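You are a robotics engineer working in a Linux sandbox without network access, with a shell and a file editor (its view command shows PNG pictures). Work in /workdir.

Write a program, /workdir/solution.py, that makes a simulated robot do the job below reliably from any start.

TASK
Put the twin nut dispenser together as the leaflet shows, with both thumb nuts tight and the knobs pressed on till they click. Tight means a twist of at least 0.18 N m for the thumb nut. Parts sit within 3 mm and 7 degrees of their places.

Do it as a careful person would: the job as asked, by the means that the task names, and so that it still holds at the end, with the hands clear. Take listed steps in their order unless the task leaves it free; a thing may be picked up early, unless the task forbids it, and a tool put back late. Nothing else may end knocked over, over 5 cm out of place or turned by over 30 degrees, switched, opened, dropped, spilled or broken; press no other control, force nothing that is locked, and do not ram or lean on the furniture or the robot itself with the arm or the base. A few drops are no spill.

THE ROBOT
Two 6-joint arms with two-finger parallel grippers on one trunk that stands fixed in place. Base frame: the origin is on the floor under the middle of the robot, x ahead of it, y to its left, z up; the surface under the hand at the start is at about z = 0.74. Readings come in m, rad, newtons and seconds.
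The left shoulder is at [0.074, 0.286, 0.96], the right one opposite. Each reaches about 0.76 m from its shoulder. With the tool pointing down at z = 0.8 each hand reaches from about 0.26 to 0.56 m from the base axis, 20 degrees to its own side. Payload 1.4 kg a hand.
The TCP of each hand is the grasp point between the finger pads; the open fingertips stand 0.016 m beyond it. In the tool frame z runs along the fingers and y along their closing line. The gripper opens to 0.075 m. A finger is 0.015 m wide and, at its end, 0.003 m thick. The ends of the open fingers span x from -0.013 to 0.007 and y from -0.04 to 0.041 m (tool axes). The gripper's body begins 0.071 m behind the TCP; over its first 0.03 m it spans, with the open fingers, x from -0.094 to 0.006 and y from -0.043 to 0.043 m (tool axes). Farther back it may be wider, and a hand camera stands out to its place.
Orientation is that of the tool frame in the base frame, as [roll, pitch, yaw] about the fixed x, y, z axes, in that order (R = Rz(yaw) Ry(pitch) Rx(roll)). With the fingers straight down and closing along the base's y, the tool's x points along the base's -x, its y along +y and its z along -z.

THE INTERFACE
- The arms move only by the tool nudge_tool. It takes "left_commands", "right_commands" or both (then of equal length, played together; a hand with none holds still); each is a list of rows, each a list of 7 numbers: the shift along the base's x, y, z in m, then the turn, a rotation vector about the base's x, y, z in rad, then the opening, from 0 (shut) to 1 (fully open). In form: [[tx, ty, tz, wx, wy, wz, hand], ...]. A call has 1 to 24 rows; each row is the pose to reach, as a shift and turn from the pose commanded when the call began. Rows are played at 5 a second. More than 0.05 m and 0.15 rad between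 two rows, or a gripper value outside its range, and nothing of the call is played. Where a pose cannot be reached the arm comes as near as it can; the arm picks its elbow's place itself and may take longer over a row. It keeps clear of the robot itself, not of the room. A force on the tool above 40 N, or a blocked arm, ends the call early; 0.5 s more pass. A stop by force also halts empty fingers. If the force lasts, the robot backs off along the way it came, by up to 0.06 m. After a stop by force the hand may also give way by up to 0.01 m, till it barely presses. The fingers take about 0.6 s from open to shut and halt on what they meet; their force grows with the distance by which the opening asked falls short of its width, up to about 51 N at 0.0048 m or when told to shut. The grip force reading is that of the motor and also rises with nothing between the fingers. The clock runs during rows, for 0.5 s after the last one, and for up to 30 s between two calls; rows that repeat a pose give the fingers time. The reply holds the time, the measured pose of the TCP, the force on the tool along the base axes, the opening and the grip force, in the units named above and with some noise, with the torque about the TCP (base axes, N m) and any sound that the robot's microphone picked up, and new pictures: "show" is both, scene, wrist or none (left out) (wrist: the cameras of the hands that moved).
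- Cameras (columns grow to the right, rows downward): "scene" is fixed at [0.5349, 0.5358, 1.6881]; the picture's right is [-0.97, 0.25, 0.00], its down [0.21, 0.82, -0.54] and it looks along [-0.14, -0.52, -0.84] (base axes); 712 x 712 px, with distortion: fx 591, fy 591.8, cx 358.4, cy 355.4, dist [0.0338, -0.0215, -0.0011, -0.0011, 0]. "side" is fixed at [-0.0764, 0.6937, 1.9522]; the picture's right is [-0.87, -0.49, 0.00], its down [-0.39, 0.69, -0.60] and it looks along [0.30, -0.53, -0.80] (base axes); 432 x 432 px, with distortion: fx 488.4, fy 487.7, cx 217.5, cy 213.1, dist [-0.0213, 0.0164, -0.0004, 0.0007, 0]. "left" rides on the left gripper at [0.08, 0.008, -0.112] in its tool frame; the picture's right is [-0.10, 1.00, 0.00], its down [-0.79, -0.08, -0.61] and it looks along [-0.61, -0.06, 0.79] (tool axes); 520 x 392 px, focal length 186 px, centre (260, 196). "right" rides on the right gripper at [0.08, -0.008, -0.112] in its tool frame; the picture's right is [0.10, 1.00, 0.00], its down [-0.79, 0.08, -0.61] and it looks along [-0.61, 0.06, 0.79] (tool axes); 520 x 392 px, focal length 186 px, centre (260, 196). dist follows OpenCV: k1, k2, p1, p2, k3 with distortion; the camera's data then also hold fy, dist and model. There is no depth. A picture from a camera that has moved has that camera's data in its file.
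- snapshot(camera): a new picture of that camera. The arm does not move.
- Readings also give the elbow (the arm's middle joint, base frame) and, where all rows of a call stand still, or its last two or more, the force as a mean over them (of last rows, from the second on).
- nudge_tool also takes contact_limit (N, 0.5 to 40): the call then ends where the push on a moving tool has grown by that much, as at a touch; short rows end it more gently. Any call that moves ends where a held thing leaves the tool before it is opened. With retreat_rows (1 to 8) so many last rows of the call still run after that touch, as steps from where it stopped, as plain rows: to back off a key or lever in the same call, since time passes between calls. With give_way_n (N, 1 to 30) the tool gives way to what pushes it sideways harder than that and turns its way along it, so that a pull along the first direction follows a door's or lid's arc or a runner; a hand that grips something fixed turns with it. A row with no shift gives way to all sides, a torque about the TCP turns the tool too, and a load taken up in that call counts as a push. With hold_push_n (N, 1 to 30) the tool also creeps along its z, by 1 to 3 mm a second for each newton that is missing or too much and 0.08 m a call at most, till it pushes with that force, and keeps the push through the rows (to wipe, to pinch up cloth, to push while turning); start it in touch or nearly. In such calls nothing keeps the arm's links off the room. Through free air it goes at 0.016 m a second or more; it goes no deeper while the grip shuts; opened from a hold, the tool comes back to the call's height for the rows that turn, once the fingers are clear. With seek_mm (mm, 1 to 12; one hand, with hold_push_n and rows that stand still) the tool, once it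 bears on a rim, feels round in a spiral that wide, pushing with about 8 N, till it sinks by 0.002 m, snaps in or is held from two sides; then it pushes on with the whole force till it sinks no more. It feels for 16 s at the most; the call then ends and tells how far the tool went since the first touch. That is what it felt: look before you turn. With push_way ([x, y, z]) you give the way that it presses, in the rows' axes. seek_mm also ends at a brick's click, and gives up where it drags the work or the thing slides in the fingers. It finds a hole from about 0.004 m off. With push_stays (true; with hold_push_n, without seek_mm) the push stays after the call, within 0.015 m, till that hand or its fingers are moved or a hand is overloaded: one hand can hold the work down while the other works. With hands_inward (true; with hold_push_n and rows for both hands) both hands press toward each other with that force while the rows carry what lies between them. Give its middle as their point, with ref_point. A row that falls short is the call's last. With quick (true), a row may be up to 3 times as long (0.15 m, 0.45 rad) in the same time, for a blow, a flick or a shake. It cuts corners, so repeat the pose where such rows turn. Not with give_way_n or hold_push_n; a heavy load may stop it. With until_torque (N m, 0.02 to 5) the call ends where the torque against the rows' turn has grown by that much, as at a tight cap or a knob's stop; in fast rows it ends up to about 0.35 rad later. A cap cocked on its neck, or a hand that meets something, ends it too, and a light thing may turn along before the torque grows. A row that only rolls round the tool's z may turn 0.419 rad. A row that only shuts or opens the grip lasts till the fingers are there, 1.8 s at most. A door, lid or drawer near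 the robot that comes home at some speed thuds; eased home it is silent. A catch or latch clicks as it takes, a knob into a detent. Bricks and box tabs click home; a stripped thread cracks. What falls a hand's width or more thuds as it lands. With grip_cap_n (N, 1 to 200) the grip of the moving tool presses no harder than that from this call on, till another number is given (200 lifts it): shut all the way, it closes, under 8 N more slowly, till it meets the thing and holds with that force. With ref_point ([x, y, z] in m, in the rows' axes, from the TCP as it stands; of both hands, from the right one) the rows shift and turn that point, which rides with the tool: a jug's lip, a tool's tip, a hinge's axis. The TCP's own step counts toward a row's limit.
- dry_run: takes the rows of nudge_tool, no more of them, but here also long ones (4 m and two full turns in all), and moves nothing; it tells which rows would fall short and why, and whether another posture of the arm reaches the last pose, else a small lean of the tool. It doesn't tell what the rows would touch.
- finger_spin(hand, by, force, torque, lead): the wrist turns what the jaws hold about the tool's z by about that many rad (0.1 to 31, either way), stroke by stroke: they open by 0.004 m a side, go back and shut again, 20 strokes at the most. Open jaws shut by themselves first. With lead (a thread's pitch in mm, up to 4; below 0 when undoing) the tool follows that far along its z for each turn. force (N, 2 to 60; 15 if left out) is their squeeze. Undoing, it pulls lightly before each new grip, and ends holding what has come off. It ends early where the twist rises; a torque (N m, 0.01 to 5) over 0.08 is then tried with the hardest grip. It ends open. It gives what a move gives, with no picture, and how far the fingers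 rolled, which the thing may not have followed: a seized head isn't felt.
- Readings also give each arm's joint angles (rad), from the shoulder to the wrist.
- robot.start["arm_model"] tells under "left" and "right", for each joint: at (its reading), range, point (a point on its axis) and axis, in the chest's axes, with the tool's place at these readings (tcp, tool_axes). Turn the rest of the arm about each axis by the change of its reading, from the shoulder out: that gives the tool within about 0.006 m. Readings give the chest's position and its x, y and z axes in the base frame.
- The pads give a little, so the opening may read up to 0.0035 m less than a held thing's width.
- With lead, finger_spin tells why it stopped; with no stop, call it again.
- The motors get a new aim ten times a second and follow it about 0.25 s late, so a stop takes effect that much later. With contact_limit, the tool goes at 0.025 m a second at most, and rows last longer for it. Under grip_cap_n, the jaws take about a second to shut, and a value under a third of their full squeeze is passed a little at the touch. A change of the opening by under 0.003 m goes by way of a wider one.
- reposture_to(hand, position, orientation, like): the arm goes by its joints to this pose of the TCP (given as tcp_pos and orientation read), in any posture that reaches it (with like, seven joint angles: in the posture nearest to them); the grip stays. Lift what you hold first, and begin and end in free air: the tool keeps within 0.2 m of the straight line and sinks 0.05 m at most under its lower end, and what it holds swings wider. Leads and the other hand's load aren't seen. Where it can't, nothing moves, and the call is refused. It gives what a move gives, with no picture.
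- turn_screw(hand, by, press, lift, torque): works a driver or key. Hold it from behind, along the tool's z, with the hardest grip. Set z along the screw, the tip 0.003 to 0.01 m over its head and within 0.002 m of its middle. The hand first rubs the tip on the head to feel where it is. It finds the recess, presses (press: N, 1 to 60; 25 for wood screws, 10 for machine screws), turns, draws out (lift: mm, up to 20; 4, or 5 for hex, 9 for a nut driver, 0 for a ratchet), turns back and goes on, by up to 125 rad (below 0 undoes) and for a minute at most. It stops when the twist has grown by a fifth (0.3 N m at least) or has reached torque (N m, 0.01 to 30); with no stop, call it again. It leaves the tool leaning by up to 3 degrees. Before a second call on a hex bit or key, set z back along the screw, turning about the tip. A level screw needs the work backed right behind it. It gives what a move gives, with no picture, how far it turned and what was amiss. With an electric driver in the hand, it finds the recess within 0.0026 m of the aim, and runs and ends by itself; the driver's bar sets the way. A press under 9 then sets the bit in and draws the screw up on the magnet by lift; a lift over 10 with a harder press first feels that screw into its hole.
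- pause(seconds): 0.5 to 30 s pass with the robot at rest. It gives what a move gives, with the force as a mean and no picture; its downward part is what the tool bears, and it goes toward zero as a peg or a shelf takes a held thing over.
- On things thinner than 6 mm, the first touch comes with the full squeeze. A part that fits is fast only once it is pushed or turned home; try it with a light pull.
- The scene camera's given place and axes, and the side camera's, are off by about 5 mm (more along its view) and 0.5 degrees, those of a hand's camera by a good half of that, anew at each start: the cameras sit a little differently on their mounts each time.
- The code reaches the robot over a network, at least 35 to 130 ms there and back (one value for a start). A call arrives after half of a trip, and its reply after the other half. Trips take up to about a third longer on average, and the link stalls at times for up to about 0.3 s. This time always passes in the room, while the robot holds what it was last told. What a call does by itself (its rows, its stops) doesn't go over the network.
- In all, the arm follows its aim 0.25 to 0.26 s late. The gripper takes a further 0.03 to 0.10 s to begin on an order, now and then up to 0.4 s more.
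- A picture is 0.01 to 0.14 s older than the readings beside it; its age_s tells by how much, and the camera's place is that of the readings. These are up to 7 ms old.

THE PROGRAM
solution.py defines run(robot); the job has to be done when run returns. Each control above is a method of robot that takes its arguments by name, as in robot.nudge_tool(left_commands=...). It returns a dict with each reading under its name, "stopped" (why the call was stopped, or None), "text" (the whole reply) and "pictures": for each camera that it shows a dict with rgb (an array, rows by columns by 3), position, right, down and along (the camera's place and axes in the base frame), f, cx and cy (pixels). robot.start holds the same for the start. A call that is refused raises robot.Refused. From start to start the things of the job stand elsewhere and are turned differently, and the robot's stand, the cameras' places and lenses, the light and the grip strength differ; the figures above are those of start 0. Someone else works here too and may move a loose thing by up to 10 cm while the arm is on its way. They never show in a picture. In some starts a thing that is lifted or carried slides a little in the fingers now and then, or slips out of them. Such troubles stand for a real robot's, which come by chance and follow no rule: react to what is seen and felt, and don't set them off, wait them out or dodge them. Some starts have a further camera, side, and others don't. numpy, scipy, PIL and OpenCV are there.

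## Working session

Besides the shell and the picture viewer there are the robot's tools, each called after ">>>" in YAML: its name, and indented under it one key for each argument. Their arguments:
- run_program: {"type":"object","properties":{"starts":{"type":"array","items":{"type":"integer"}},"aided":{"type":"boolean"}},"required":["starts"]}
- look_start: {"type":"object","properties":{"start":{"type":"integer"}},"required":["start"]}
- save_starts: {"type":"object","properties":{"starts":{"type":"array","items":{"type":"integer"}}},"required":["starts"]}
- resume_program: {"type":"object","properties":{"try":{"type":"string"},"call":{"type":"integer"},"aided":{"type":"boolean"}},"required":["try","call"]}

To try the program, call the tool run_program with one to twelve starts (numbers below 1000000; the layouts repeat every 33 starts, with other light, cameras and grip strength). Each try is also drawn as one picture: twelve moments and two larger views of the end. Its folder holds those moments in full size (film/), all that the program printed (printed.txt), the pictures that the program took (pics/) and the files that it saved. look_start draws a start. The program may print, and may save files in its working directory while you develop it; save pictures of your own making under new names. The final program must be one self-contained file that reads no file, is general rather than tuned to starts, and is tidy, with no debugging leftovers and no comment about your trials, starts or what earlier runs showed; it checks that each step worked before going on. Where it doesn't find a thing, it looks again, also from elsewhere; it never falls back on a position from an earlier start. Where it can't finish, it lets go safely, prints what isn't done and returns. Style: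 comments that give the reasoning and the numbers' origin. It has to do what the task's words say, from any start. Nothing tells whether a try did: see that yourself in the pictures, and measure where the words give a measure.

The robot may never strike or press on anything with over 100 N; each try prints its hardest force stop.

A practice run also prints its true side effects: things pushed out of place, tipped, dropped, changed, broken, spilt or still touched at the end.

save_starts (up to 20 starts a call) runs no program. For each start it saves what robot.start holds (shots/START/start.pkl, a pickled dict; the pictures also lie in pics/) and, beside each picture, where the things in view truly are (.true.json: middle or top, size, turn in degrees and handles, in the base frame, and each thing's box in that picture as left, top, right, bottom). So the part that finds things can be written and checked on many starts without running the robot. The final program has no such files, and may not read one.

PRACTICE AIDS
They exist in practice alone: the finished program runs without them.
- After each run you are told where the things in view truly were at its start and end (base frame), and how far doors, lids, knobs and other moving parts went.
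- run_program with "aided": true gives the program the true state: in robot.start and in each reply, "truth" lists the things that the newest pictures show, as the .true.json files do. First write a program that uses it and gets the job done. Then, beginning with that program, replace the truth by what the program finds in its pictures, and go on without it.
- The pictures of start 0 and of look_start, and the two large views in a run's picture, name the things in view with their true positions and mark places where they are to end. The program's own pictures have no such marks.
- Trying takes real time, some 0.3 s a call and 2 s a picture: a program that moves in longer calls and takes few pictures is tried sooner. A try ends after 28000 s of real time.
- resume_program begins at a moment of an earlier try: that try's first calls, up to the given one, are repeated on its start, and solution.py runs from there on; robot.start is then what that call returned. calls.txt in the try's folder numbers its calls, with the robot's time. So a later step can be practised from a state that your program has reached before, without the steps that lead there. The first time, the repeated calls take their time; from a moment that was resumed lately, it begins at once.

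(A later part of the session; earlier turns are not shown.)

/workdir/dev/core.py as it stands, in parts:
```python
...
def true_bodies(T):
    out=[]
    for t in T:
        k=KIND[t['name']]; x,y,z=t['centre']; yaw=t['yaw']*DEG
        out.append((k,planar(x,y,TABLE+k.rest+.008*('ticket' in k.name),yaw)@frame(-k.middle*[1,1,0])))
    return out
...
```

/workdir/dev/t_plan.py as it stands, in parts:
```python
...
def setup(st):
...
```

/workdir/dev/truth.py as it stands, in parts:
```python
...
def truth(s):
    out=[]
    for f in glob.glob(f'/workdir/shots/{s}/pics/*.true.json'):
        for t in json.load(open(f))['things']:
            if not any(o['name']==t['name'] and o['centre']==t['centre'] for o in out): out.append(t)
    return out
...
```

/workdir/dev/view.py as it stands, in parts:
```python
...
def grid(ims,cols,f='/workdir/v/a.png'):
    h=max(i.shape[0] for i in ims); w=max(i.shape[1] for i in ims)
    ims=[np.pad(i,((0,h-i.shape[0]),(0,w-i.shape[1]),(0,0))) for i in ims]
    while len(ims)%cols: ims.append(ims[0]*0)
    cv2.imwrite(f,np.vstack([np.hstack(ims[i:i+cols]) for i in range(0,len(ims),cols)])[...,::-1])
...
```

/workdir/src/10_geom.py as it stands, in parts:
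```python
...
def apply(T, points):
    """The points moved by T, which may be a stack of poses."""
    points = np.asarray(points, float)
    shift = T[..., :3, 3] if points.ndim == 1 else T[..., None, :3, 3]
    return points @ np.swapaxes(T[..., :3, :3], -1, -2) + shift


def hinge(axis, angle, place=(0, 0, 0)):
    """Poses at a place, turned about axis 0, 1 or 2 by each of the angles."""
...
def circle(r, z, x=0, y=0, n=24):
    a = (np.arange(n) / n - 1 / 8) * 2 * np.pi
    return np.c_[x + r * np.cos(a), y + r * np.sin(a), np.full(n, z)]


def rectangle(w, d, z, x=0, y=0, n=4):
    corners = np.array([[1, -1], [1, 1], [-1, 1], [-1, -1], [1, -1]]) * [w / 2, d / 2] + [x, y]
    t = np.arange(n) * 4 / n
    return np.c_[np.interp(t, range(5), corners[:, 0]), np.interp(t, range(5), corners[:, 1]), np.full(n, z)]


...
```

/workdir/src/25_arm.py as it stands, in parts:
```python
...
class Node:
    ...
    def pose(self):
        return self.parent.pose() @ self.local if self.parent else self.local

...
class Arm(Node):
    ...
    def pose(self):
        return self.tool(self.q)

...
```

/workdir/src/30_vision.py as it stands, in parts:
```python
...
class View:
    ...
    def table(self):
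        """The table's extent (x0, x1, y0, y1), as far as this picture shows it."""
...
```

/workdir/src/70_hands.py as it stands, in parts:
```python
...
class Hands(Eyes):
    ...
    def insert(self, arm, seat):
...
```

```bash
cd /workdir; for f in core harness ex mock t_plan replay summ pv rd; do echo "#### $f"; cat dev/$f.py; done
```

```text
#### core
import sys,glob,os; os.environ['OPENBLAS_NUM_THREADS']=os.environ['OMP_NUM_THREADS']='1'; import cv2; cv2.setNumThreads(1); sys.path.insert(0,'/workdir/dev')
for _f in sorted(glob.glob(os.environ.get('SRC','/workdir/src')+'/*.py')): exec(compile(open(_f).read(),_f,'exec'))
from view import grid,up,log
from truth import truth
from mont import load
import pickle,time
np.set_printoptions(precision=3,suppress=True,linewidth=170)
KIND={'dispenser stand':STAND,'bridge plate':PLATE,'catch cup':CUP,'wheel housing':HOUSING,'paddle wheel':WHEEL,'hopper':HOPPER,'red hopper lid':RED_LID,'green hopper lid':GREEN_LID,'red price ticket':RED_TICKET,'green price ticket':GREEN_TICKET,'thumb nut':NUT,'wheel knob':KNOB}
def true_bodies(T):
    out=[]
    for t in T:
        k=KIND[t['name']]; x,y,z=t['centre']; yaw=t['yaw']*DEG
        out.append((k,planar(x,y,TABLE+k.rest+.008*('ticket' in k.name),yaw)@frame(-k.middle*[1,1,0])))
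    return out
def draw(view,bodies,k=2,box=None,gam=.6,txt=None,sup={}):
    im=up(view.rgb,k,gam); S=[b.shape() for b in bodies]
    for i,b in enumerate(bodies):
        o=Outline(view,*S[i],S[:i]+S[i+1:],spacing=2)
        c=(255,0,255) if sup.get(b,1)>=Fit.GOOD else (255,0,0)
        for p in o.pixel: cv2.circle(im,tuple(np.round(((p+.5)*k-.5)*4).astype(int)),3,c,-1,shift=2)
        if b in sup and len(o.pixel): cv2.putText(im,'%.2f'%sup[b],tuple((o.pixel.min(0)*k).astype(int)),0,.45,(0,0,255),1)
    if box is not None: im=im[max(0,int(box[1]*k)):int(box[3]*k),max(0,int(box[0]*k)):int(box[2]*k)]
    im=im.copy()
    if txt is not None: cv2.putText(im,str(txt),(5,22),0,.7,(255,255,0),2)
    return im
#### harness
import sys; sys.path.insert(0,'/workdir/dev')
import core, copyreg, traceback
from core import *
def _kind(n): return getattr(core,n)
KN={id(v):k for k,v in vars(core).items() if isinstance(v,Kind)}
copyreg.pickle(Kind,lambda k:(_kind,(KN[id(k)],)) if id(k) in KN else (copyreg._reconstructor,(Kind,object,None),k.__dict__))
def say(*a):
    with open('log.txt','a') as f: print(*a,file=f)
def pack(r):
    r=dict(r)
    if r.get('pictures'): r['pictures']={c:{**p,'rgb':cv2.imencode('.png',np.ascontiguousarray(p['rgb']))[1]} for c,p in r['pictures'].items()}
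    return r
def unpack(r):
    r=dict(r)
    if r.get('pictures'): r['pictures']={c:{**p,'rgb':cv2.imdecode(p['rgb'],1)} for c,p in r['pictures'].items()}
    return r
class Logged:
    def __init__(s,robot): s.r=robot; s.start=robot.start; s.Refused=robot.Refused; s.n=0; s.f=open('calls.pkl','wb'); s.truth={}; s.t=0; s.note('start',{},robot.start)
    def note(s,name,k,r):
        pickle.dump((s.n,name,k,pack(r)),s.f); s.f.flush()
        if 'time_s' in r: s.last=r; s.t=r['time_s']; s.nl=s.n
        if r.get('truth'): s.truth=r['truth']
        if r.get('stopped'): say('  STOP',s.n,r['stopped'])
        if r.get('heard'): say('  HEARD',s.n,r['heard'])
    def __getattr__(s,name):
        def f(**k):
            t0=time.time(); r=getattr(s.r,name)(**k); r['wall']=time.time()-t0; s.n+=1; s.note(name,k,r); return r
        return f
def folder(run):
    a,_,b=str(run).partition('_'); return glob.glob(f'/workdir/runs/{int(a):03d}_'+(f'start{b}' if b else '*'))[0]
def calls(run):
    f=open(folder(run)+'/calls.pkl','rb'); out={}
    try:
        while 1: n,name,k,r=pickle.load(f); out[n if name!='start' else -1]=(name,k,r)
    except EOFError: return out
def key(r): return '%.1f_%.4f_%.4f'%(r['time_s'],r['left_tcp_pos'][0],r['right_tcp_pos'][0])
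def checkpoint(job,name=''):
    d={k:v for k,v in vars(job).items() if k not in('robot','view','reply','pictures')}
    pickle.dump((job.robot.nl,d),open('ck_%s_%03d.pkl'%(key(job.robot.last),job.robot.nl),'wb')); say('==',name,'call',job.robot.nl,'t',job.robot.t,'cpu %.0f'%time.process_time())
def restore(job,robot):
    val=lambda k:np.array(list(map(float,k.split('_')[:3])))*[.01,1,1]
    f=min(sorted(glob.glob('/workdir/runs/*/ck_*.pkl'))[::-1],key=lambda f:norm(val(f.split('ck_')[1])-val(key(robot.start)))); print('restore',f,key(robot.start))
    robot.n,d=pickle.load(open(f,'rb')); vars(job).update(d); job.reply=robot.start; job.pictures={}; job.robot=robot; job.world.read(robot.start)
def things(robot):
    t=robot.truth
    return t['things'] if isinstance(t,dict) else t
def ckpt(run,n):
    return pickle.load(open(glob.glob(folder(run)+f'/ck_*_{n:03d}.pkl')[0],'rb'))[1]
def _grip(n,i): return GRIPS[getattr(core,n)][i]
GN={id(g):(KN[id(k)],i) for k,G in GRIPS.items() for i,g in enumerate(G)}
copyreg.pickle(Grip,lambda g:(_grip,GN[id(g)]) if id(g) in GN else (copyreg._reconstructor,(Grip,object,None),g.__dict__))
#### ex
from harness import *
import resource
U=np.array([1e3]*3+[1/DEG]*3)
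def f(v,n=1): return '['+' '.join(('%.'+str(n)+'f')%x for x in v)+']'
class X(Job):
    resumed=False; until=None; seat=None
    def true(s,b):
        c=[t for t in things(s.robot) if KIND.get(t['name']) is b.kind] if s.robot.truth else []
        c=[t for t in c if norm(np.array(t['centre'])-b.middle())<.04]
        return min(c,key=lambda t:norm(np.array(t['centre'])-b.middle())) if c else None
    def err(s,b):
        t,ts=s.true(b),s.true(s.world.stand)
        if not t: return ''
        if not ts or b is s.world.stand or not b.parent: return 'e-t(abs) %s'%f((b.middle()-t['centre'])*1e3)
        TS=true_bodies([ts])[0][1]; p=apply(inverse(TS),t['centre'])
        return 'e-t %s tilt %s'%(f((apply(inverse(s.world.stand.pose()),b.middle())-p)*1e3),t['tilt'])
    def look(s,camera,*watched,**o):
        B=list(s.world.bodies); seen=super().look(camera,*watched,**o)
        cv2.imwrite('v%03d_%s.jpg'%(s.robot.n,camera),draw(s.view,s.world.bodies,1.6 if camera in s.world.arms else 1.3,txt=s.robot.n,sup=seen)[...,::-1])
        with open('looks.pkl','ab') as fl: pickle.dump((s.robot.n,camera,s.view.T,[(a.name,a.q,a.width,a.errors) for a in s.world.arms.values()],[(b.kind.name,b.pose(),isinstance(b.parent,Arm),seen.get(b)) for b in s.world.bodies]),fl)
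        gone=[b.kind.name for b in B if b not in s.world.bodies]
        if gone: say('   ',s.robot.n,camera,'LOST',gone)
        if watched:
            b=watched[0]; say('   ',s.robot.n,'look',*['%s %.2f'%(x.kind.name.split()[-1],seen.get(x,-1)) for x in watched],'off '+f(s.seat.offset(b)*U) if s.seat else '',s.err(b))
        return seen
    def steer(s,arm,*a,**k):
        n=s.robot.n; r=super().steer(arm,*a,**k)
        if s.robot.n>n and not hasattr(s,'twists'): say('   ',s.robot.n,'steer',s.robot.n-n,'from %.1f'%(r*1e3),f(s.seat.offset(arm.held)*U) if s.seat and arm.held else f(step_of(inverse(a[0])@arm.pose())*U))
        return r
    def pick(s,arm,body,grip):
        s.seat=None; say('  pick',body.kind.name,arm.name,'tilt',grip.tilt,'w %.1f'%(grip.width*1e3),'at',f(body.middle(),3),'trust %.2f'%body.root().trust)
        super().pick(arm,body,grip); say('    width %.1f'%(arm.width*1e3),'in hand',f(difference(body.local,inverse(grip.T))*U))
    def put_down(s,arm,pose): s.seat=None; say('  put down',f(pose[:3,3],3)); super().put_down(arm,pose)
    def insert(s,arm,seat): s.seat=seat; super().insert(arm,seat)
    def enter(s,arm,seat):
        r=super().enter(arm,seat); say('   ',s.robot.n,'enter',r,f(seat.offset(arm.held)*U)); return r
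    def rub(s,arm,*a): say('   ',s.robot.n,'RUB from',f(s.seat.offset(arm.held)*U)); super().rub(arm,*a)
    def press(s,arm,seat):
        r=super().press(arm,seat); say('   ',s.robot.n,'press',r,f(seat.offset(arm.held)*U),s.reply[arm.name+'_wrist_force']); return r
    def sweep(s,nut):
        s.seat=None; r=super().sweep(nut); say('  sweep',r[0].name,r[1].tilt,r[3]/DEG); return r
    def play(s,arm,c,openings=None,**k):
        super().play(arm,c,openings,**k)
        if k.get('quick') and openings is None: s.twists.append('%.2f'%s.reply[arm.name+'_moment'][2])
        elif k.get('quick'): s.twists.append('|')
    def guard(s,fn,*a):
        try: return fn(*a)
        except Trouble as t: say('  TROUBLE',s.robot.n,t); s.troubles.append('%d %s'%(s.robot.n,str(t)[:60])); raise
    def recover(s): s.guard(super().recover)
    def advance(s,seats):
        checkpoint(s,seats[0].kind.name)
        if seats[0].kind is s.until: raise KeyboardInterrupt
        s.guard(super().advance,seats)
    def screw(s,seat):
        checkpoint(s,'screw'); s.twists=[]
        try: s.guard(super().screw,seat)
        finally: say('    twists',*s.twists); del s.twists
        say('    nut',f(seat.body.local[:3,3]*1e3),s.err(seat.body))
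    def survey(s):
        if not s.resumed: super().survey(); say('survey',*['%s:%d'%(b.kind.name.split()[-1][:4],b.trust*100) for b in s.world.kit if not b.parent],'table',s.world.table)
    def steps(s):
        old,s.seats=s.seats,[]
        for seats in super().steps():
            for x in seats:
                if old: vars(x).update(vars(old.pop(0)))
            for x in seats:
                if x.body and x.kind is NUT and x.local[2,3]>.1: s.persist(s.screw,x)
            yield seats
def audit(s):
    T=things(s.robot) if s.robot.truth else []; S=[t for t in T if t['name']=='dispenser stand']
    if S:
        TS=true_bodies(S)[0][1]
        for t in T: say('  end',t['name'],f(apply(inverse(TS),t['centre'])*1e3),'yaw %.0f'%(wrap(t['yaw']*DEG-yaw_of(TS))/DEG),'tilt',t['tilt'])
def main(robot,cls=X,until=None):
    robot=Logged(robot); t0=time.time(); resumed=robot.start['time_s']>0
    if resumed: robot.start=dict(robot.start,pictures=robot.start.get('pictures') or {})
    j=cls(robot); j.troubles=[]
    if resumed: restore(j,robot); j.resumed=True; robot.start=dict(robot.start,pictures={'scene':None})
    j.until=until
    try: j.assemble(); msg='DONE'
    except Trouble as t: msg='FAILED '+str(t)
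    except KeyboardInterrupt: msg='until'
    except Exception: msg='CRASH '+traceback.format_exc()[-200:]; say(traceback.format_exc())
    say(msg)
    try: j.finish(); j.look('scene'); audit(j)
    except Exception: msg+=' FINISH '+traceback.format_exc()[-100:]
    print(msg,'| placed',sum(s.body is not None for s in j.seats),'| t %.0f wall %.0f cpu %.0f MB %d'%(robot.t,time.time()-t0,time.process_time(),resource.getrusage(0).ru_maxrss/1024),'|',j.troubles)
#### mock
from ex import *
from t_plan import setup
class Refused(Exception): pass
class Mock:
    Refused=Refused
    def __init__(s,st):
        s.start=load(st); s.n=0; s.t=0; s.truth={}; s.last=s.start; s.nl=0
    def bind(s,j):
        s.j=j; s.cmd={n:a.told.copy() for n,a in j.world.arms.items()}; s.q={n:a.q.copy() for n,a in j.world.arms.items()}; s.w={n:OPEN for n in s.q}; s.turns=0; s.rng=np.random.default_rng(0); s.worst=(9,)
    def nudge_tool(s,left_commands=None,right_commands=None,show='none',quick=False,grip_cap_n=None):
        r={'stopped':None,'pictures':{}}; s.n+=1; j=s.j
        for n,rows in(('left',left_commands),('right',right_commands)):
            a=j.world.arms[n]
            if rows:
                R=np.array(rows); assert 1<=len(R)<=24 and np.isfinite(R).all(); D=np.diff(np.vstack([np.zeros(7),R]),axis=0); k=3 if quick else 1
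                assert np.linalg.norm(D[:,:3],axis=1).max()<=.05*k and np.linalg.norm(D[:,3:6],axis=1).max()<=.15*k,'row too long'
                s.t+=.2*len(R)+.6; Q=[]
                for row in R:
                    c,spare=angles(a.side,nudged(s.cmd[n],row[:6]))
                    if spare<-1e-4 or (c<LIMITS[:,0]).any() or (c>LIMITS[:,1]).any(): say('  SHORT',s.n,spare,c); j.troubles.append('short %d'%s.n)
                    b=BAND+SCATTER*s.rng.standard_normal(6); s.q[n]=np.where(abs(c-s.q[n])>b,c-np.sign(c-s.q[n])*b,s.q[n]); Q.append(s.q[n])
                s.cmd[n]=nudged(s.cmd[n],R[-1,:6]); s.w[n]=max(R[-1,6]*OPEN,j.gw if R[-1,6]==0 else 0)
                if a.held and a.held.kind is KNOB and j.seat and j.seat.offset(a.held)[2]<.003: r['heard']='snap'
                s.turns+=norm(R[-1,3:6])*(quick and R[-1,6]==0)
            T=links(a.side,s.q[n])[5]; r[n+'_tcp_pos']=T[:3,3]; r[n+'_orientation']=Rotation.from_matrix(T[:3,:3]).as_euler('xyz'); r[n+'_width']=s.w[n]
            r[n+'_moment']=[0,0,.4*(s.turns>6.3*2*np.pi)]; r[n+'_wrist_force']=[0,0,0]
        r['time_s']=s.t; s.last=r; return r
class M(X):
    gw=0
    def look(s,camera,*w,**k): s.view=None; return {}
    def survey(s): [s.world.view(n,s.robot.start['pictures'][n]) for n in s.world.arms]; s.both([polar(arm,*PARK) for arm in s.world.arms.values()])
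    def locate(s,b): pass
    def shut(s,arm,body,grip): s.gw=grip.width; super().shut(arm,body,grip)
    def sweep(s,nut): r=super().sweep(nut); s.span=r[3]; return r
    def advance(s,seats):
        for x in seats:
            for b in s.loose(x.kind):
                if b not in s.world.bodies and not x.body: b.parent,b.local=x.parent,x.local; x.body=b; return
        s.guard(Job.advance,s,seats)
    def screw(s,seat): s.twists=[]; s.robot.turns=0; s.guard(Job.screw,s,seat)
World.review=lambda *a:False
if __name__=='__main__':
  for st in map(int,sys.argv[1:]):
    os.makedirs(f'/tmp/m{st}',exist_ok=True); os.chdir(f'/tmp/m{st}'); open('log.txt','w')
    w=setup(st).world; r=Mock(st); j=M(r); j.world=w; r.bind(j); j.troubles=[]; t0=time.time()
    try: j.assemble(); j.finish(); msg='DONE'
    except Trouble as t: msg='FAILED '+str(t)
    print(st,msg,sum(s.body is not None for s in j.seats),'t %.0f calls %d cpu %.0f'%(r.t,r.n,time.time()-t0),sorted(set(j.troubles))[:5],flush=True)
#### t_plan
from core import *
LAY=pickle.load(open('/workdir/dev/layouts.pkl','rb'))
class Fake:
    def __init__(s,st): s.start=load(st)
def setup(st):
    j=Job(Fake(st)); w=j.world; used=[]
    L=list(LAY[st]); TB=true_bodies(truth(st))
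    for name,T in L:
        b=next((b for b in w.kit if b.kind.name==name and b not in used),None)
        if b is None: continue
        used.append(b)
        if b.kind in TICKETS:
            if b.kind is RED_TICKET or not w.rack.trust: w.rack.local=T@inverse(b.local); w.rack.trust=1
        else: b.local=T; b.trust=1
    lf=w.of(LEAFLET)[0]; x=lf.pose()[0,3] if lf.trust else w.stand.pose()[0,3]+.12
    w.table=np.array([x-.39,x+.25,-1,1])
    return j
if __name__=='__main__':
  for st in map(int,sys.argv[1:]):
    j=setup(st); w=j.world; line=[]; t0=time.time()
    for seats in j.steps():
        j.seats+=seats
        for k in range(12):
            empty=[s for s in seats if not s.body]
            if not empty: break
            un=[(b,s) for s in empty for b in j.loose(s.kind) if b not in w.bodies]
            if un:
                b,s=un[0]; b.parent,b.local=s.parent,s.local; s.body=b; line.append('?'); continue
            plan,seat=j.match(empty); b=plan.body
            try:
                arm,g,here,there,final=plan.first_leg(seat,3+2*j.detours.count(b))
                c=plan.direct(seat)
                line.append('%s%s%d%s'%(b.kind.name.split()[-1][:3]+':' if not j.detours.count(b) else '',arm.name[0],g.tilt,('(%.1f)'%c if c>2 else '') if final else ' >'))
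            except Trouble:
                final=True; there=seat.pose(); line.append('**%s(take %.1f put %.1f r %.2f)**'%(b.kind.name,plan.taking.min(),plan.placing(seat)[0].min(),min(norm((b.middle()-a.foot)[:2]) for a in w.arms.values())))
            if final:
                b.parent,b.local=seat.parent,inverse(seat.parent.pose())@there; seat.body=b
                if b.kind is NUT:
                    try: a,g,f,sp=j.sweep(b); line.append('[%s%d %d]'%(a.name[0],g.tilt,sp/DEG))
                    except Trouble: line.append('**sweep**')
            else: b.parent,b.local=None,there; j.detours.append(b)
    print(st,'%.0fs'%(time.time()-t0),w.stand.pose()[:2,3].round(2),round(yaw_of(w.stand.pose())/DEG),*line,flush=True)
#### replay
from ex import *
class Replay:
    Refused=Exception
    def __init__(s,run): s.C=calls(run); s.start=unpack(s.C[-1][2]); s.k=iter(sorted(k for k in s.C if k>=0))
    def __getattr__(s,name):
        def f(**k):
            n=next(s.k); assert s.C[n][0]==name,(n,name); return unpack(s.C[n][2])
        return f
if __name__=='__main__':
    run=sys.argv[1]; r=Replay(run); d='/tmp/rp_'+run; os.system(f'rm -rf {d}; mkdir {d}'); os.chdir(d); main(r,until=HOUSING)
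    os.system(f'cp looks.pkl {folder(run)}/; diff log.txt {folder(run)}/log.txt | grep -v "==" | grep -c "^<"')
#### summ
import sys,re,glob
for f in sorted(glob.glob(f'/workdir/runs/{int(sys.argv[1]):03d}_*/log.txt')):
    L=open(f).read().split('\n'); out=[]; cur=None
    for l in L+['== end call 0 t 0']:
        m=re.match(r'== (.*) call (\d+) t ([\d.]+)',l)
        if m:
            if cur: out.append('%s%s%s:%d%s'%(cur['n'],cur['p'],cur['d'],float(m[3])-cur['t'] if float(m[3]) else 0,cur['e']))
            cur=dict(n=m[1].split()[-1][:4],t=float(m[3]),p='',d='',e='')
        elif cur:
            m=re.search(r'(?:pick .*|sweep) (left|right) (?:tilt )?(-?\d+)',l)
            if m: cur['p']='.'+m[1][0]+m[2]
            for k,c in ('put down','>'),('RUB','r'),('enter False','X'),('press False','P'),('TROUBLE','!'),('LOST','L'):
                if k in l: cur['e']+=c
    print(f.split('/')[3],*out)
#### pv
from harness import *
ims=[]; cols=int(sys.argv[1])
for a in sys.argv[2:]:
    run,ns=a.split(':')
    for n in ns.split(','):
        cam='scene' if n.endswith('s') else None; n=int(n.rstrip('s')); F=[]
        while not F: F=[f for f in sorted(glob.glob(folder(run)+'/v%03d_*.jpg'%n)) if ('scene' in f)==bool(cam) and 'side' not in f]; n+=1
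        im=cv2.imread(F[0])[...,::-1]; ims.append(cv2.resize(im,(560,422) if not cam else (422,422),interpolation=cv2.INTER_AREA))
grid(ims,cols)
#### rd
from harness import *
C=calls(sys.argv[1])
for a in sys.argv[2:]:
    a,_,b=a.partition('-')
    for n in range(int(a),int(b or a)+1):
        name,k,r=C[n]; side=[s for s in('left','right') if s+'_commands' in k]
        if not side: print(n,name,k); continue
        s=side[0]; rows=np.array(k[s+'_commands']); T=frame(r[s+'_tcp_pos'],Rotation.from_euler('xyz',r[s+'_orientation']).as_matrix()); q,sp=angles(1 if s=='right' else -1,T)
        extra=[l for l in r['text'].split('\n') if ':' not in l[:28] and 'joints allow' not in l]
        print(n,s[0],len(rows),'cmd',(rows[-1,:3]*1e3).round(0),'p',r[s+'_tcp_pos'],'q',q.round(2),'F',r[s+'_wrist_force'],'w',r[s+'_width'],*[e[:200] for e in extra])
```

```bash
cd /workdir/dev; cat mk_layouts.py truth.py view.py mont.py; (python3 t_plan.py $(seq 0 2 32) > /tmp/pa.txt &  python3 t_plan.py $(seq 1 2 32) > /tmp/pb.txt; wait); cat /tmp/pa.txt /tmp/pb.txt | sort -n
```

```text
from t_survey import *
out={}
for st in map(int,sys.argv[2:]):
    d=load(st); w=World(d)
    for c in('scene','side','left','right'):
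        if c in d['pictures']:
            v,_=w.absorb(c,d['pictures'][c],fingers=c in w.arms); w.discover(v,.55)
    TB=true_bodies(truth(st)); print(st,*audit(w,st))
    L=[(k.name,T) for k,T in TB]; S=next(T for k,T in TB if k is STAND); e=S[:3,3]-w.stand.pose()[:3,3] if w.stand.trust else np.zeros(3)
    for b in w.bodies:
        if b.kind in(NUT,KNOB,LEAFLET) and b.trust>.6 and all(norm(T[:3,3]-b.pose()[:3,3])>.04 for k,T in TB if k is b.kind): L.append((b.kind.name,shifted(b.pose(),e)))
    out[st]=L
pickle.dump(out,open(sys.argv[1],'wb'))
import json, glob, numpy as np
def truth(s):
    out=[]
    for f in glob.glob(f'/workdir/shots/{s}/pics/*.true.json'):
        for t in json.load(open(f))['things']:
            if not any(o['name']==t['name'] and o['centre']==t['centre'] for o in out): out.append(t)
    return out
if __name__=='__main__':
    from collections import defaultdict
    D=defaultdict(list)
    for s in range(33):
        T=truth(s)
        for t in T: D[t['name']].append((s,*t['centre'],t['yaw'],t['tilt'],*t['size']))
        print(s,len(T),end='; ')
    print()
    for n,v in D.items():
        v=np.array(v)
        print(n,len(v),'x',v[:,1].min(),v[:,1].max(),'y',v[:,2].min(),v[:,2].max(),'|y|min',abs(v[:,2]).min(),'z',v[:,3].min(),v[:,3].max(),'yaw',v[:,4].min(),v[:,4].max(),'tilt',set(v[:,5]),set(map(tuple,v[:,6:].tolist())))
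    for n in ['dispenser stand','bridge plate','red price ticket','green price ticket','wheel housing','paddle wheel']:
        print(n,[(int(a[0]),a[1],a[2],a[4]) for a in D[n]])
import pickle,cv2,numpy as np,sys,glob
def log(run):
    d=glob.glob(f'/workdir/runs/{int(run):03d}_*')[0]
    return pickle.load(open(d+'/log.pkl','rb'))
def grid(ims,cols,f='/workdir/v/a.png'):
    h=max(i.shape[0] for i in ims); w=max(i.shape[1] for i in ims)
    ims=[np.pad(i,((0,h-i.shape[0]),(0,w-i.shape[1]),(0,0))) for i in ims]
    while len(ims)%cols: ims.append(ims[0]*0)
    cv2.imwrite(f,np.vstack([np.hstack(ims[i:i+cols]) for i in range(0,len(ims),cols)])[...,::-1])
def up(im,k,gam=1,txt=None):
    im=cv2.resize(im,None,fx=k,fy=k,interpolation=cv2.INTER_CUBIC)
    if gam!=1: im=(255*(im/255.)**gam).astype(np.uint8)
    if txt is not None: cv2.putText(im,str(txt),(5,22),0,.7,(255,255,0),2)
    return im
def wrist(L,i):
    p=L[i][2]['pictures']; return p[[k for k in p if k in('left','right')][0]]
import pickle, numpy as np, cv2, sys
def load(s): return pickle.load(open(f'/workdir/shots/{s}/start.pkl','rb'))
if __name__=='__main__':
    for b in range(0,33,6):
        ims=[]
        for s in range(b,min(b+6,33)):
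            im=load(s)['pictures']['scene']['rgb']
            im=cv2.resize(im,(640,640),interpolation=cv2.INTER_AREA).copy()
            cv2.putText(im,str(s),(10,30),0,1,(255,255,0),2)
            ims.append(im)
        while len(ims)<6: ims.append(ims[0]*0)
        m=np.vstack([np.hstack(ims[:3]),np.hstack(ims[3:])])
        cv2.imwrite(f'/workdir/v/m{b}.png',m[...,::-1])
    for s in range(33):
        d=load(s); p=d['pictures']
        print(s,list(p),p['scene']['rgb'].shape,p['scene']['position'],p['scene']['f'],p['left']['rgb'].shape,p['left']['f'],d['left_tcp_pos'],d['right_tcp_pos'],d['chest position'])
0 3s [ 0.51 -0.05] -90 cup:r18 cup:l30 pla:r24 nut:r24 [r12 210] nut:l24 [l36 150] hou:r24 hou:l36 whe:r24 whe:l36 kno:r-6 kno:l36 hop:r30 hop:l42 lid:r36 lid:l48 tic:r42 tic:r42
1 2s [0.59 0.01] -105 cup:l36 cup:r36 pla:l42 nut:r30 [r48 135] nut:l42 [l54 105] hou:l42 hou:r48 whe:l42 whe:r54 kno:r6 kno:l-6 hop:l54(2.5) hop:r60(2.6) lid:l48 lid:r54(3.4) tic:r42 tic:r60
2 2s [ 0.54 -0.01] -91 cup:r24 cup:l30 pla:r36 nut:r24 [r24 135] nut:l24 [l30 135] hou:l36 hou:r30 whe:r36 whe:l36 kno:l0 kno:r48 hop:l42 hop:r36 lid:l48 lid:r48 tic:r42 tic:r42
3 3s [ 0.5  -0.04] -83 cup:r18 cup:l24 pla:r24 nut:r18 [r12 195] nut:r42(2.5) [l12 195] hou:r24 hou:l30 whe:r24 whe:l36 kno:l0 kno:r-12 hop:l36 hop:r30(2.3) lid:r36 lid:l48 tic:r42 tic:r42
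4 2s [0.56 0.06] -114 cup:l30 cup:r36 pla:l36 nut:r24 [r30 135] nut:l36 [l42 105] hou:l36 hou:r42(2.6) whe:l36 whe:r54(2.4) kno:r24 kno:l30 hop:l42 hop:r60 lid:l48 lid:r48(2.9) tic:r42 **red ticket(take 0.0 put 0.0 r 0.57)**
5 3s [ 0.5 -0. ] -94 cup:l18 cup:r18 pla:l30 nut:r24 [r6 210] **thumb nut(take inf put 0.0 r 0.61)** [l12 180] hou:r24 hou:l24 whe:l30 whe:r30 kno:l-6 kno:r-6 hop:l30 hop:r48 lid:l42 lid:r42 tic:r42 tic:r48
6 4s [0.57 0.15] -90 cup:l30 cup:l42 pla:l30 nut:l24 [l30 150] nut:r48 [l48 105] hou:l30 hou:r18 > l36 whe:l30 whe:r18 > l36 kno:r24 **knob(take inf put 0.0 r 0.62)** hop:l42 hop:r66(2.0) lid:l42 lid:r12 > l48 tic:r48 **red ticket(take 0.0 put 0.0 r 0.62)**
7 4s [ 0.42 -0.34] -90 cup:r12 cup:r18 pla:r6 nut:r12 [r0 210] nut:r0 [r0 210] hou:r12 hou:r-6 whe:r18 whe:r18 kno:l-6 kno:r-24(2.1) hop:r30 hop:r36 lid:l12 > r18 lid:r42 > r18 tic:r42 **green ticket(take 0.0 put 0.0 r 0.49)**
8 2s [ 0.61 -0.04] -82 cup:r36 cup:l48 pla:r42 nut:r36 [r48 105] nut:l36 [l54 119] hou:r42 hou:l60(3.1) whe:r42 whe:l54 kno:l6 kno:r-6 hop:r48 hop:l54 lid:r48 lid:r54(3.1) tic:r42 tic:r48
9 3s [0.48 0.04] -85 cup:l12 cup:r18 pla:l12 nut:r18 [r12 195] nut:l6 [l0 210] hou:r30 hou:l24 whe:l18 whe:r30 kno:r-6 kno:l-6 hop:l36 hop:r36 lid:l30 lid:l48 tic:r42 tic:r42
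10 3s [ 0.5  -0.04] -89 cup:r18 cup:l30 pla:r24 nut:l18 [l18 150] **thumb nut(take inf put 0.0 r 0.58)** [r6 210] hou:l30 hou:r18 whe:r24 whe:l36 kno:r-6 kno:l42 hop:r30 hop:l36 lid:r36 lid:l48(2.3) tic:r42 tic:r42
11 3s [0.51 0.06] -94 cup:l18 cup:r30 pla:l24 nut:l18 [l6 210] nut:l36 [r30 150] hou:l24 hou:r60 whe:l24 whe:r42 kno:r0 kno:l-6 hop:l36 hop:r42 lid:l30 **green lid(take inf put 0.1 r 0.65)** tic:r42 tic:r42
12 3s [0.58 0.05] -81 cup:l30 cup:r42 pla:l42 nut:l24 [l30 135] nut:r42 [r42 90] hou:r48 hou:l54(2.2) whe:l42 whe:r54 kno:l24 **knob(take inf put 0.0 r 0.72)** hop:r54 hop:l66 lid:l48 lid:r54(3.0) tic:r42 tic:r48
13 3s [0.51 0.1 ] -90 cup:r30 cup:l42 pla:l18 nut:l18 [l6 210] **thumb nut(take inf put 0.0 r 0.65)** [r42 135] hou:l18 hou:r42 whe:l18 whe:r48 kno:l-6 kno:r30 hop:l30 hop:r48 lid:l30 lid:r54(2.7) tic:r42 tic:r48
14 3s [ 0.5  -0.09] -90 cup:r12 cup:l30 pla:r18 nut:l24 [l36 135] nut:r48 [r6 210] hou:r18 hou:l42 whe:r18 whe:l42 kno:l-6 kno:l48 hop:r24 hop:l54 lid:r30 lid:l48 tic:r42 tic:r42
15 3s [0.55 0.16] -95 cup:l18 cup:l48 pla:l24 nut:l24 [l18 150] nut:r42 [l42 135] hou:l48 hou:r60(2.2) whe:l24 whe:l48 kno:r6 **knob(take inf put 0.0 r 0.60)** hop:l48 hop:r72(2.2) lid:l36 lid:r12 > l42 tic:r54 **red ticket(take 0.0 put 0.0 r 0.55)**
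16 3s [ 0.5  -0.14] -90 cup:r12 cup:l36 pla:r18 nut:r18 [r6 210] nut:r24 [r42 135] hou:r18 hou:l48 whe:r24 whe:l54 kno:r-18 kno:r-12 hop:r30 hop:l54 lid:r30 lid:l54(3.3) tic:r42 tic:r42
17 2s [0.59 0.03] -106 cup:r36 cup:l48 pla:l42 nut:r30 [r48 135] nut:l36 [l54 119] hou:l42 hou:r54 whe:l42 whe:r54 kno:r12 kno:l48(2.3) hop:l48 hop:r66 lid:l48 lid:r12 > l54(2.1) tic:r42 tic:r60(2.6)
18 3s [0.44 0.01] -68 cup:l12 cup:r12 pla:l-6(2.2) nut:l0 [l0 210] nut:r0 [r6 210] hou:l12 hou:r12 whe:l12 whe:r24 ? kno:l30 hop:l24 hop:r30 lid:l24 lid:r30 tic:r42 tic:r42
19 5s [0.53 0.27] -82 cup:l12 cup:l30 pla:l18 nut:l18 [l6 210] nut:l24 [l24 135] hou:l18 hou:r54 > l24 whe:l18 **paddle wheel(take inf put 0.2 r 0.55)** kno:l-12 **knob(take inf put 0.0 r 0.71)** hop:l24 hop:r30 > l36 lid:l36 **red lid(take inf put 0.1 r 0.73)** tic:l42 tic:l54
20 3s [0.48 0.19] -69 cup:l12 cup:l18 pla:l6 nut:l18 [l0 210] nut:l42 [l36 135] hou:l12 hou:l48 whe:l12 whe:l42 kno:r0 kno:l-6 hop:l48 hop:r54 lid:l24 lid:r54(3.4) tic:r42 tic:r48
21 3s [ 0.52 -0.09] -89 cup:r18 cup:r24 pla:r24 nut:l30 [l30 119] nut:r36 [r6 210] hou:r24 hou:l48 whe:r24 whe:l48 kno:l6 kno:r-6 hop:r42 hop:l48 lid:l54(2.3) lid:r12 > r36 tic:r54 **green ticket(take inf put 0.0 r 0.65)**
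22 2s [ 0.58 -0.06] -94 cup:r30 cup:r36 pla:r42 nut:r24 [r42 135] nut:l36 [l48 105] hou:r36 hou:r48 whe:r36 whe:l48 kno:l12 kno:r30 hop:l60 hop:r78(2.6) lid:r48 lid:l54(2.6) tic:r54 tic:r54
23 3s [ 0.48 -0.05] -87 cup:r12 cup:r18 **bridge plate(take 0.8 put 0.0 r 0.33)** nut:l24 [l12 195] nut:r12 [r6 210] hou:r24 hou:l24 whe:r18 whe:l36 kno:l0 kno:r-6 hop:r30 hop:l48 lid:r30 lid:l48 tic:r42 tic:r42
24 3s [ 0.51 -0.02] -90 cup:r18 cup:l24 pla:r30 nut:l24 [l24 165] nut:r42(3.3) [r12 180] hou:l30 hou:r36 whe:l36 whe:r42 kno:l0 kno:r36 hop:r30 hop:l36 lid:r42 lid:l42 tic:r42 tic:r42
25 3s [ 0.52 -0.01] -99 cup:r24 cup:l24 pla:l36 nut:r18 [r12 180] nut:l24 [l36 135] hou:l30 hou:r24 whe:l36 whe:r24 kno:l-6 kno:r42 hop:r48 hop:l36 lid:r48 lid:l42 tic:r42 tic:r42
26 3s [ 0.5  -0.09] -91 cup:r12 cup:l30 pla:r18 nut:r18 [r6 210] nut:l24 [l42 150] hou:r18 hou:l42 whe:r18 whe:l42 kno:l24 kno:r24 hop:l42 hop:r60 lid:r30 lid:l48 tic:r42 tic:r42
27 2s [0.52 0.05] -87 cup:l18 cup:r30 pla:l30 nut:r24 [r30 135] nut:l30 [l12 210] hou:l24 hou:r36 whe:l30 whe:r36 ? kno:l-6 hop:r42 hop:l54 lid:l42 lid:r48 tic:r42 tic:r42
28 3s [0.49 0.11] -88 cup:l12 cup:r30 pla:l18 nut:l18 [l0 210] nut:l30 [r42 135] hou:l12 hou:r42 whe:l18 whe:r42 kno:l-6 kno:r30 hop:l30 hop:r60 lid:l48 lid:r48 tic:r42 tic:r48
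29 3s [0.46 0.33] -93 cup:l12 cup:l42 pla:l18 nut:l18 [l0 210] nut:l18 [l0 210] hou:l6 hou:l24 whe:l12 whe:l12 kno:l-18 kno:l-30 hop:l66(2.1) hop:l54 > l18 lid:l30 lid:l18 tic:l42 tic:l42
30 2s [ 0.6  -0.02] -100 cup:r36 cup:l42 pla:l48 nut:l42 [l54 105] **thumb nut(take inf put 0.0 r 0.75)** [r36 119] hou:r42 hou:l54 whe:r48 whe:l48 kno:l0 kno:r24 hop:r48 hop:l54 lid:r48(2.2) lid:l54(3.1) tic:r42 tic:r48
31 3s [ 0.51 -0.01] -97 cup:r18 cup:l24 pla:l18 > l30 nut:r18 [r6 210] nut:l24 [l24 150] hou:l30 hou:r30 whe:r30 whe:l30 kno:r0 kno:l-6 hop:r30 hop:l36 lid:l42 lid:r48 tic:r42 tic:r48
32 3s [0.53 0.05] -102 cup:l24 cup:l24 pla:l30 nut:l36 [l36 150] nut:r48 [r30 150] hou:l30 **housing(take inf put 0.0 r 0.68)** whe:l30 whe:r42 kno:r6 kno:l-12 hop:r54 hop:l36 lid:l42 lid:r48 tic:r42 tic:r54
```

```bash
cd /workdir/dev; cat > t_top.py <<'E'
from t_plan import *
def top(w,txt=''):
    k=520; im=np.full((int(.95*k),int(1.7*k),3),255,np.uint8)
    P=lambda p:np.c_[(0.85-p[...,1])*k,(0.95-p[...,0])*k].astype(np.int32)
    x0,x1=w.table[:2]; cv2.rectangle(im,tuple(P(np.array([[x0,1]]))[0].tolist()),tuple(P(np.array([[x1,-1]]))[0].tolist()),(240,230,200),-1)
    for a in w.arms.values():
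        for r in .2,.4,.6,.7: cv2.circle(im,tuple(P(a.foot[None])[0].tolist()),int(r*k),(200,200,200),1)
    col={BLACK:(0,0,0),ORANGE:(255,120,0),METAL:(130,130,150),WHITE:(190,190,190),BLUE:(0,0,255),RED:(255,0,0),GREEN:(0,160,0),CLEAR:(120,220,255),VAGUE:(150,110,60),WOOD:(150,110,60),YELLOW:(255,255,0)}
    for b in w.bodies:
        for pts,_,st in b.kind.solids:
            h=cv2.convexHull(P(apply(b.pose(),pts*MM))); cv2.polylines(im,[h],True,col[st],1 if b.kind in(LEAFLET,STAND) else 2)
    cv2.putText(im,str(txt),(5,25),0,.8,(0,0,0),2)
    return im
if __name__=='__main__':
    grid([top(setup(int(s)).world,s) for s in sys.argv[1:]],2)
E
python3 t_top.py 5 6 10 11 12 13 15 19; python3 - <<'E'
import sys; sys.path.insert(0,'/workdir/dev')
from truth import truth
print([(s,[t['yaw'] for t in truth(s) if t['name']=='dispenser stand']) for s in range(33)])
E
```

```text
[(0, [-90.0]), (1, [-105.0]), (2, [-91.0]), (3, [-83.0]), (4, [-114.0]), (5, [-94.0]), (6, [-90.0]), (7, [-90.0]), (8, [-82.0]), (9, [-85.0]), (10, [-89.0]), (11, [-94.0]), (12, [-81.0]), (13, [-90.0]), (14, [-90.0]), (15, [-95.0]), (16, [-90.0]), (17, [74.0]), (18, [-68.0]), (19, [-82.0]), (20, [111.0]), (21, [-89.0]), (22, [-94.0]), (23, [-87.0]), (24, [-90.0]), (25, [81.0]), (26, [-91.0]), (27, [-87.0]), (28, [-88.0]), (29, [-93.0]), (30, [80.0]), (31, [-97.0]), (32, [-102.0])]
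```

View /workdir/v/a.png

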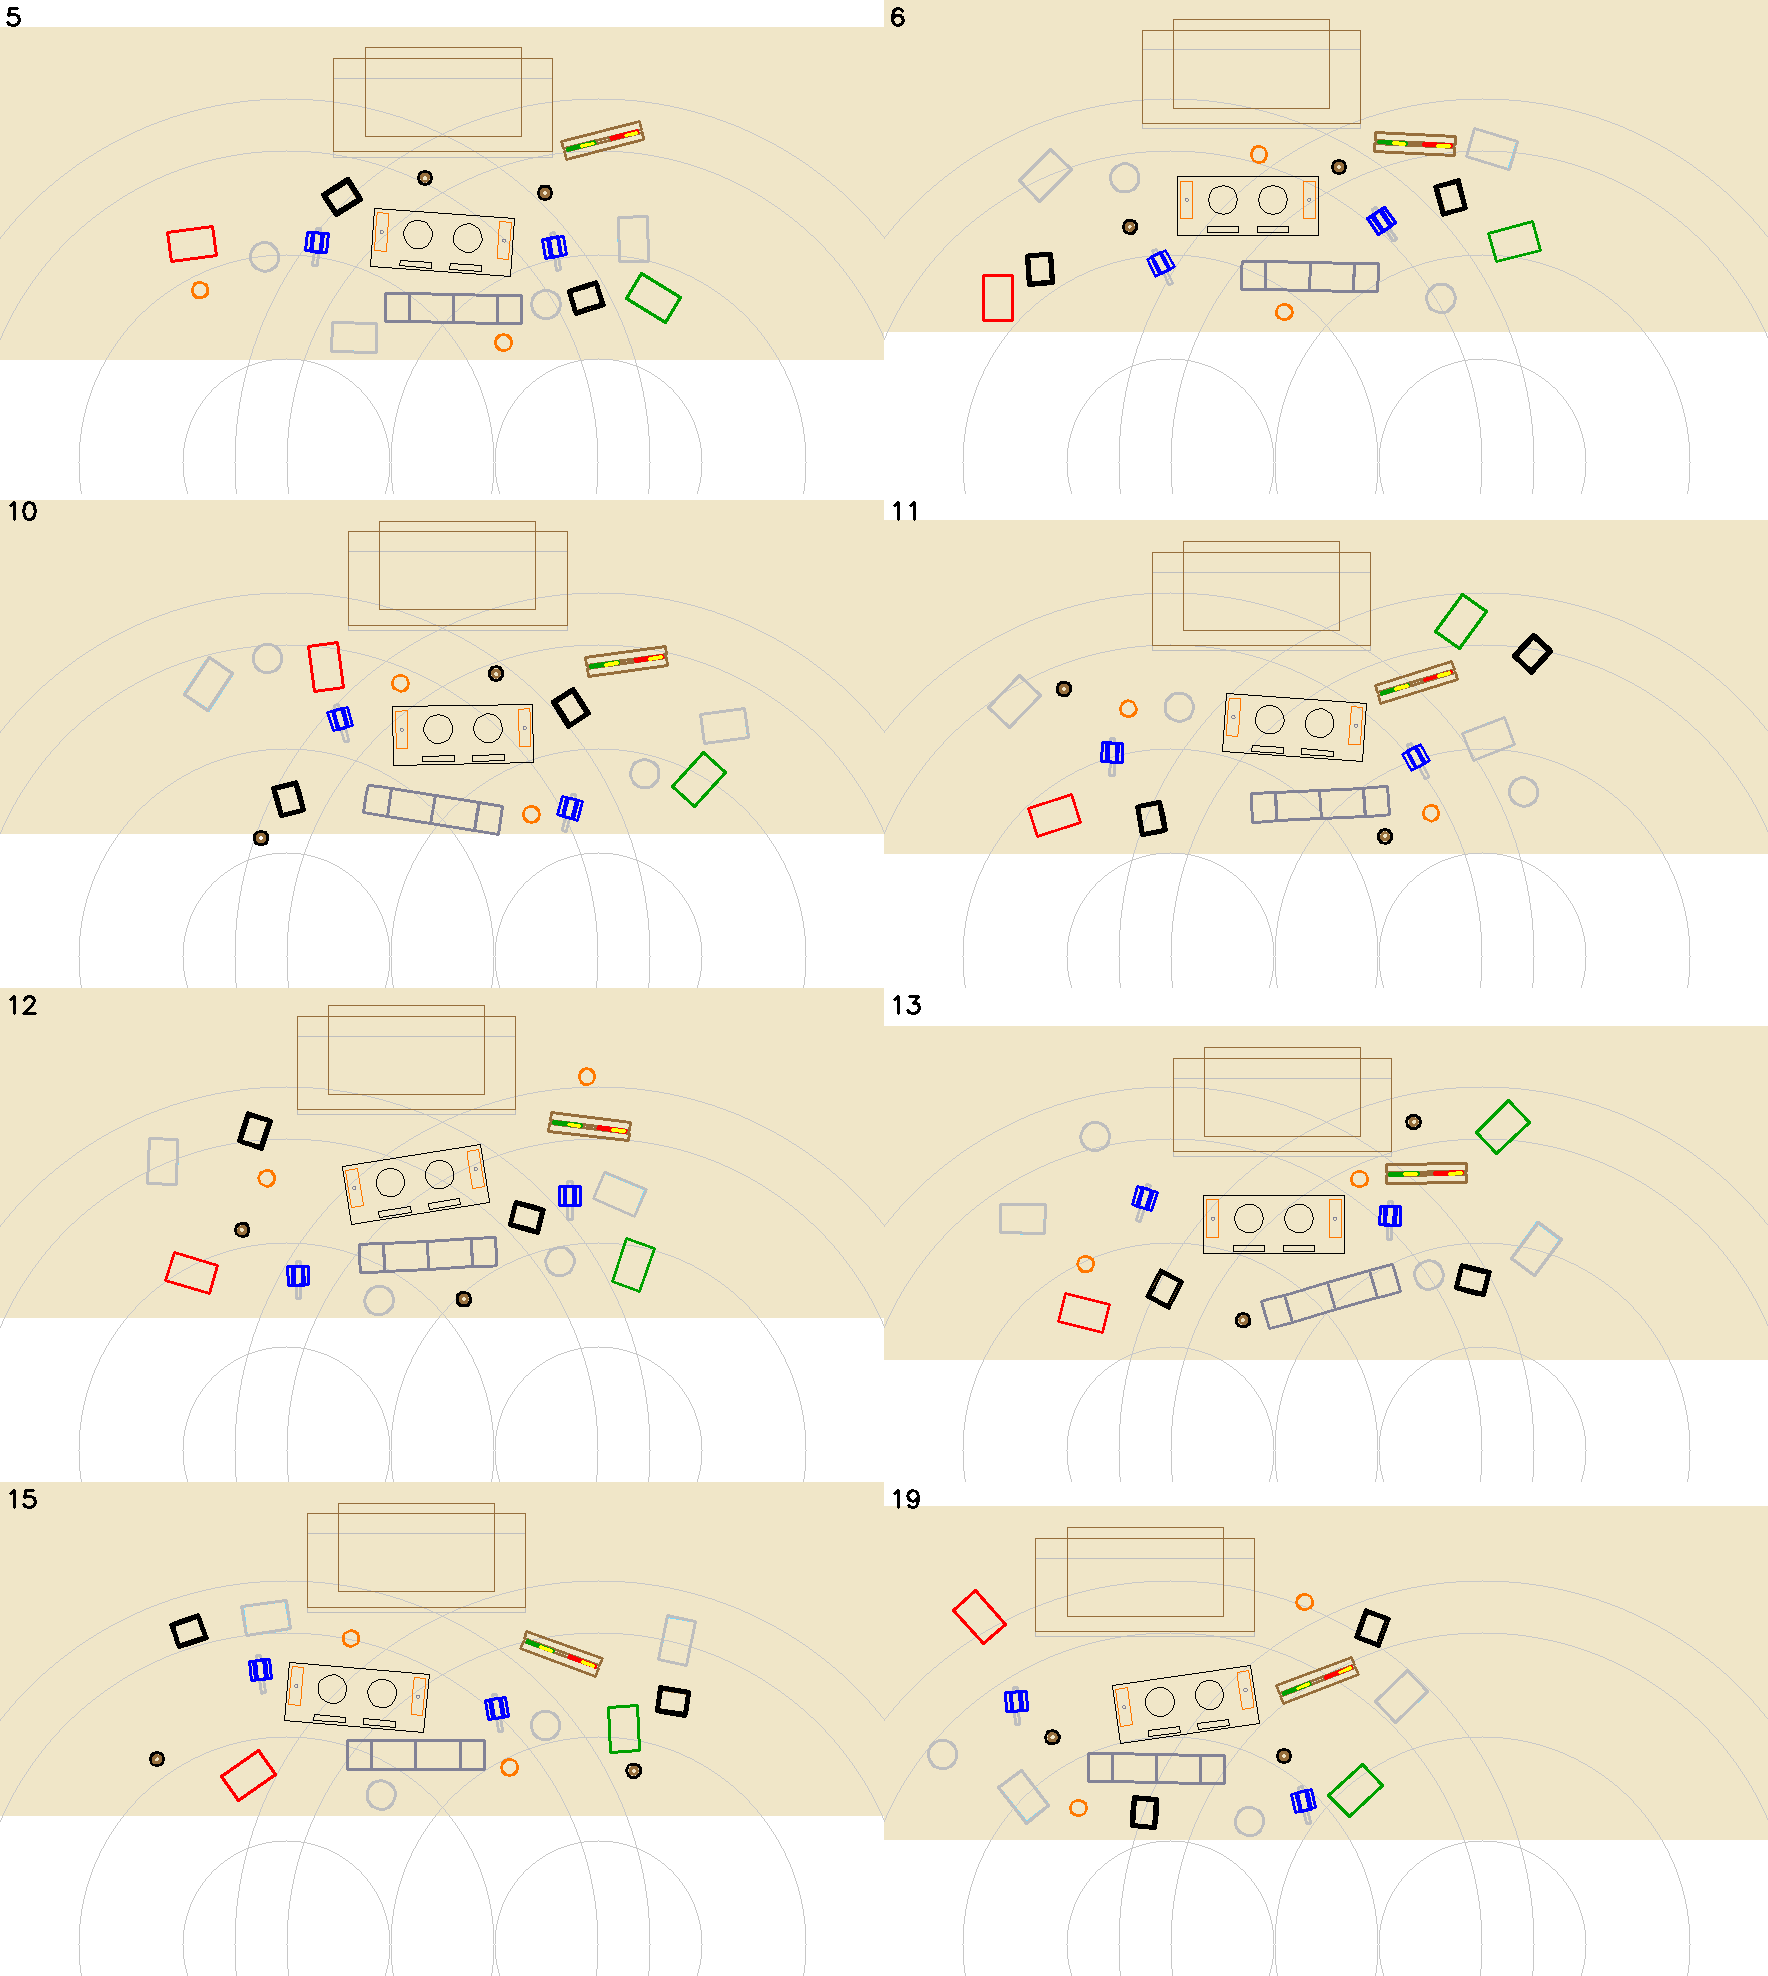

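```bash
cd /workdir/dev; python3 - <<'E'
from t_top import *
for s in 17,20,25,30:
    LAY[s]=[(n,T@hinge(2,np.pi)@at(0,23.2,0)@at(0,0,0) if n=='stand' else T) for n,T in LAY[s]]
    S=[T for k,T in true_bodies(truth(s)) if k is STAND][0]
    LAY[s]=[(n,S if n=='stand' else T) for n,T in LAY[s]]
pickle.dump(LAY,open('layouts.pkl','wb'))
grid([top(setup(int(s)).world,s) for s in (17,20,25,30,21,32,23,7)],2)
for s in 12,19,30,13: print(s,[(t['name'],t['centre']) for t in truth(s) if 'nut' in t['name'] or 'knob' in t['name']],[(n,T[:2,3]) for n,T in LAY[s] if n in('knob','thumb nut')])
E
```

```text
12 [('thumb nut', [0.485, 0.384, 0.748]), ('wheel knob', [0.584, 0.337, 0.749])] [('thumb nut', array([0.485, 0.384])), ('knob', array([0.584, 0.337])), ('knob', array([ 0.78 , -0.279])), ('thumb nut', array([ 0.351, -0.042]))]
19 [('thumb nut', [0.459, 0.526, 0.748]), ('wheel knob', [0.323, 0.476, 0.749])] [('thumb nut', array([0.459, 0.526])), ('knob', array([0.323, 0.476])), ('knob', array([0.719, 0.041])), ('thumb nut', array([0.423, 0.081]))]
30 [('thumb nut', [0.354, 0.375, 0.748]), ('wheel knob', [0.492, 0.344, 0.749])] [('thumb nut', array([0.354, 0.375])), ('knob', array([0.492, 0.344])), ('knob', array([ 0.6  , -0.238])), ('thumb nut', array([ 0.796, -0.412]))]
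13 [('thumb nut', [0.311, 0.159, 0.748]), ('wheel knob', [0.419, 0.462, 0.749])] [('thumb nut', array([0.311, 0.159])), ('knob', array([0.419, 0.462])), ('knob', array([ 0.582, -0.064])), ('thumb nut', array([ 0.693, -0.168]))]
```

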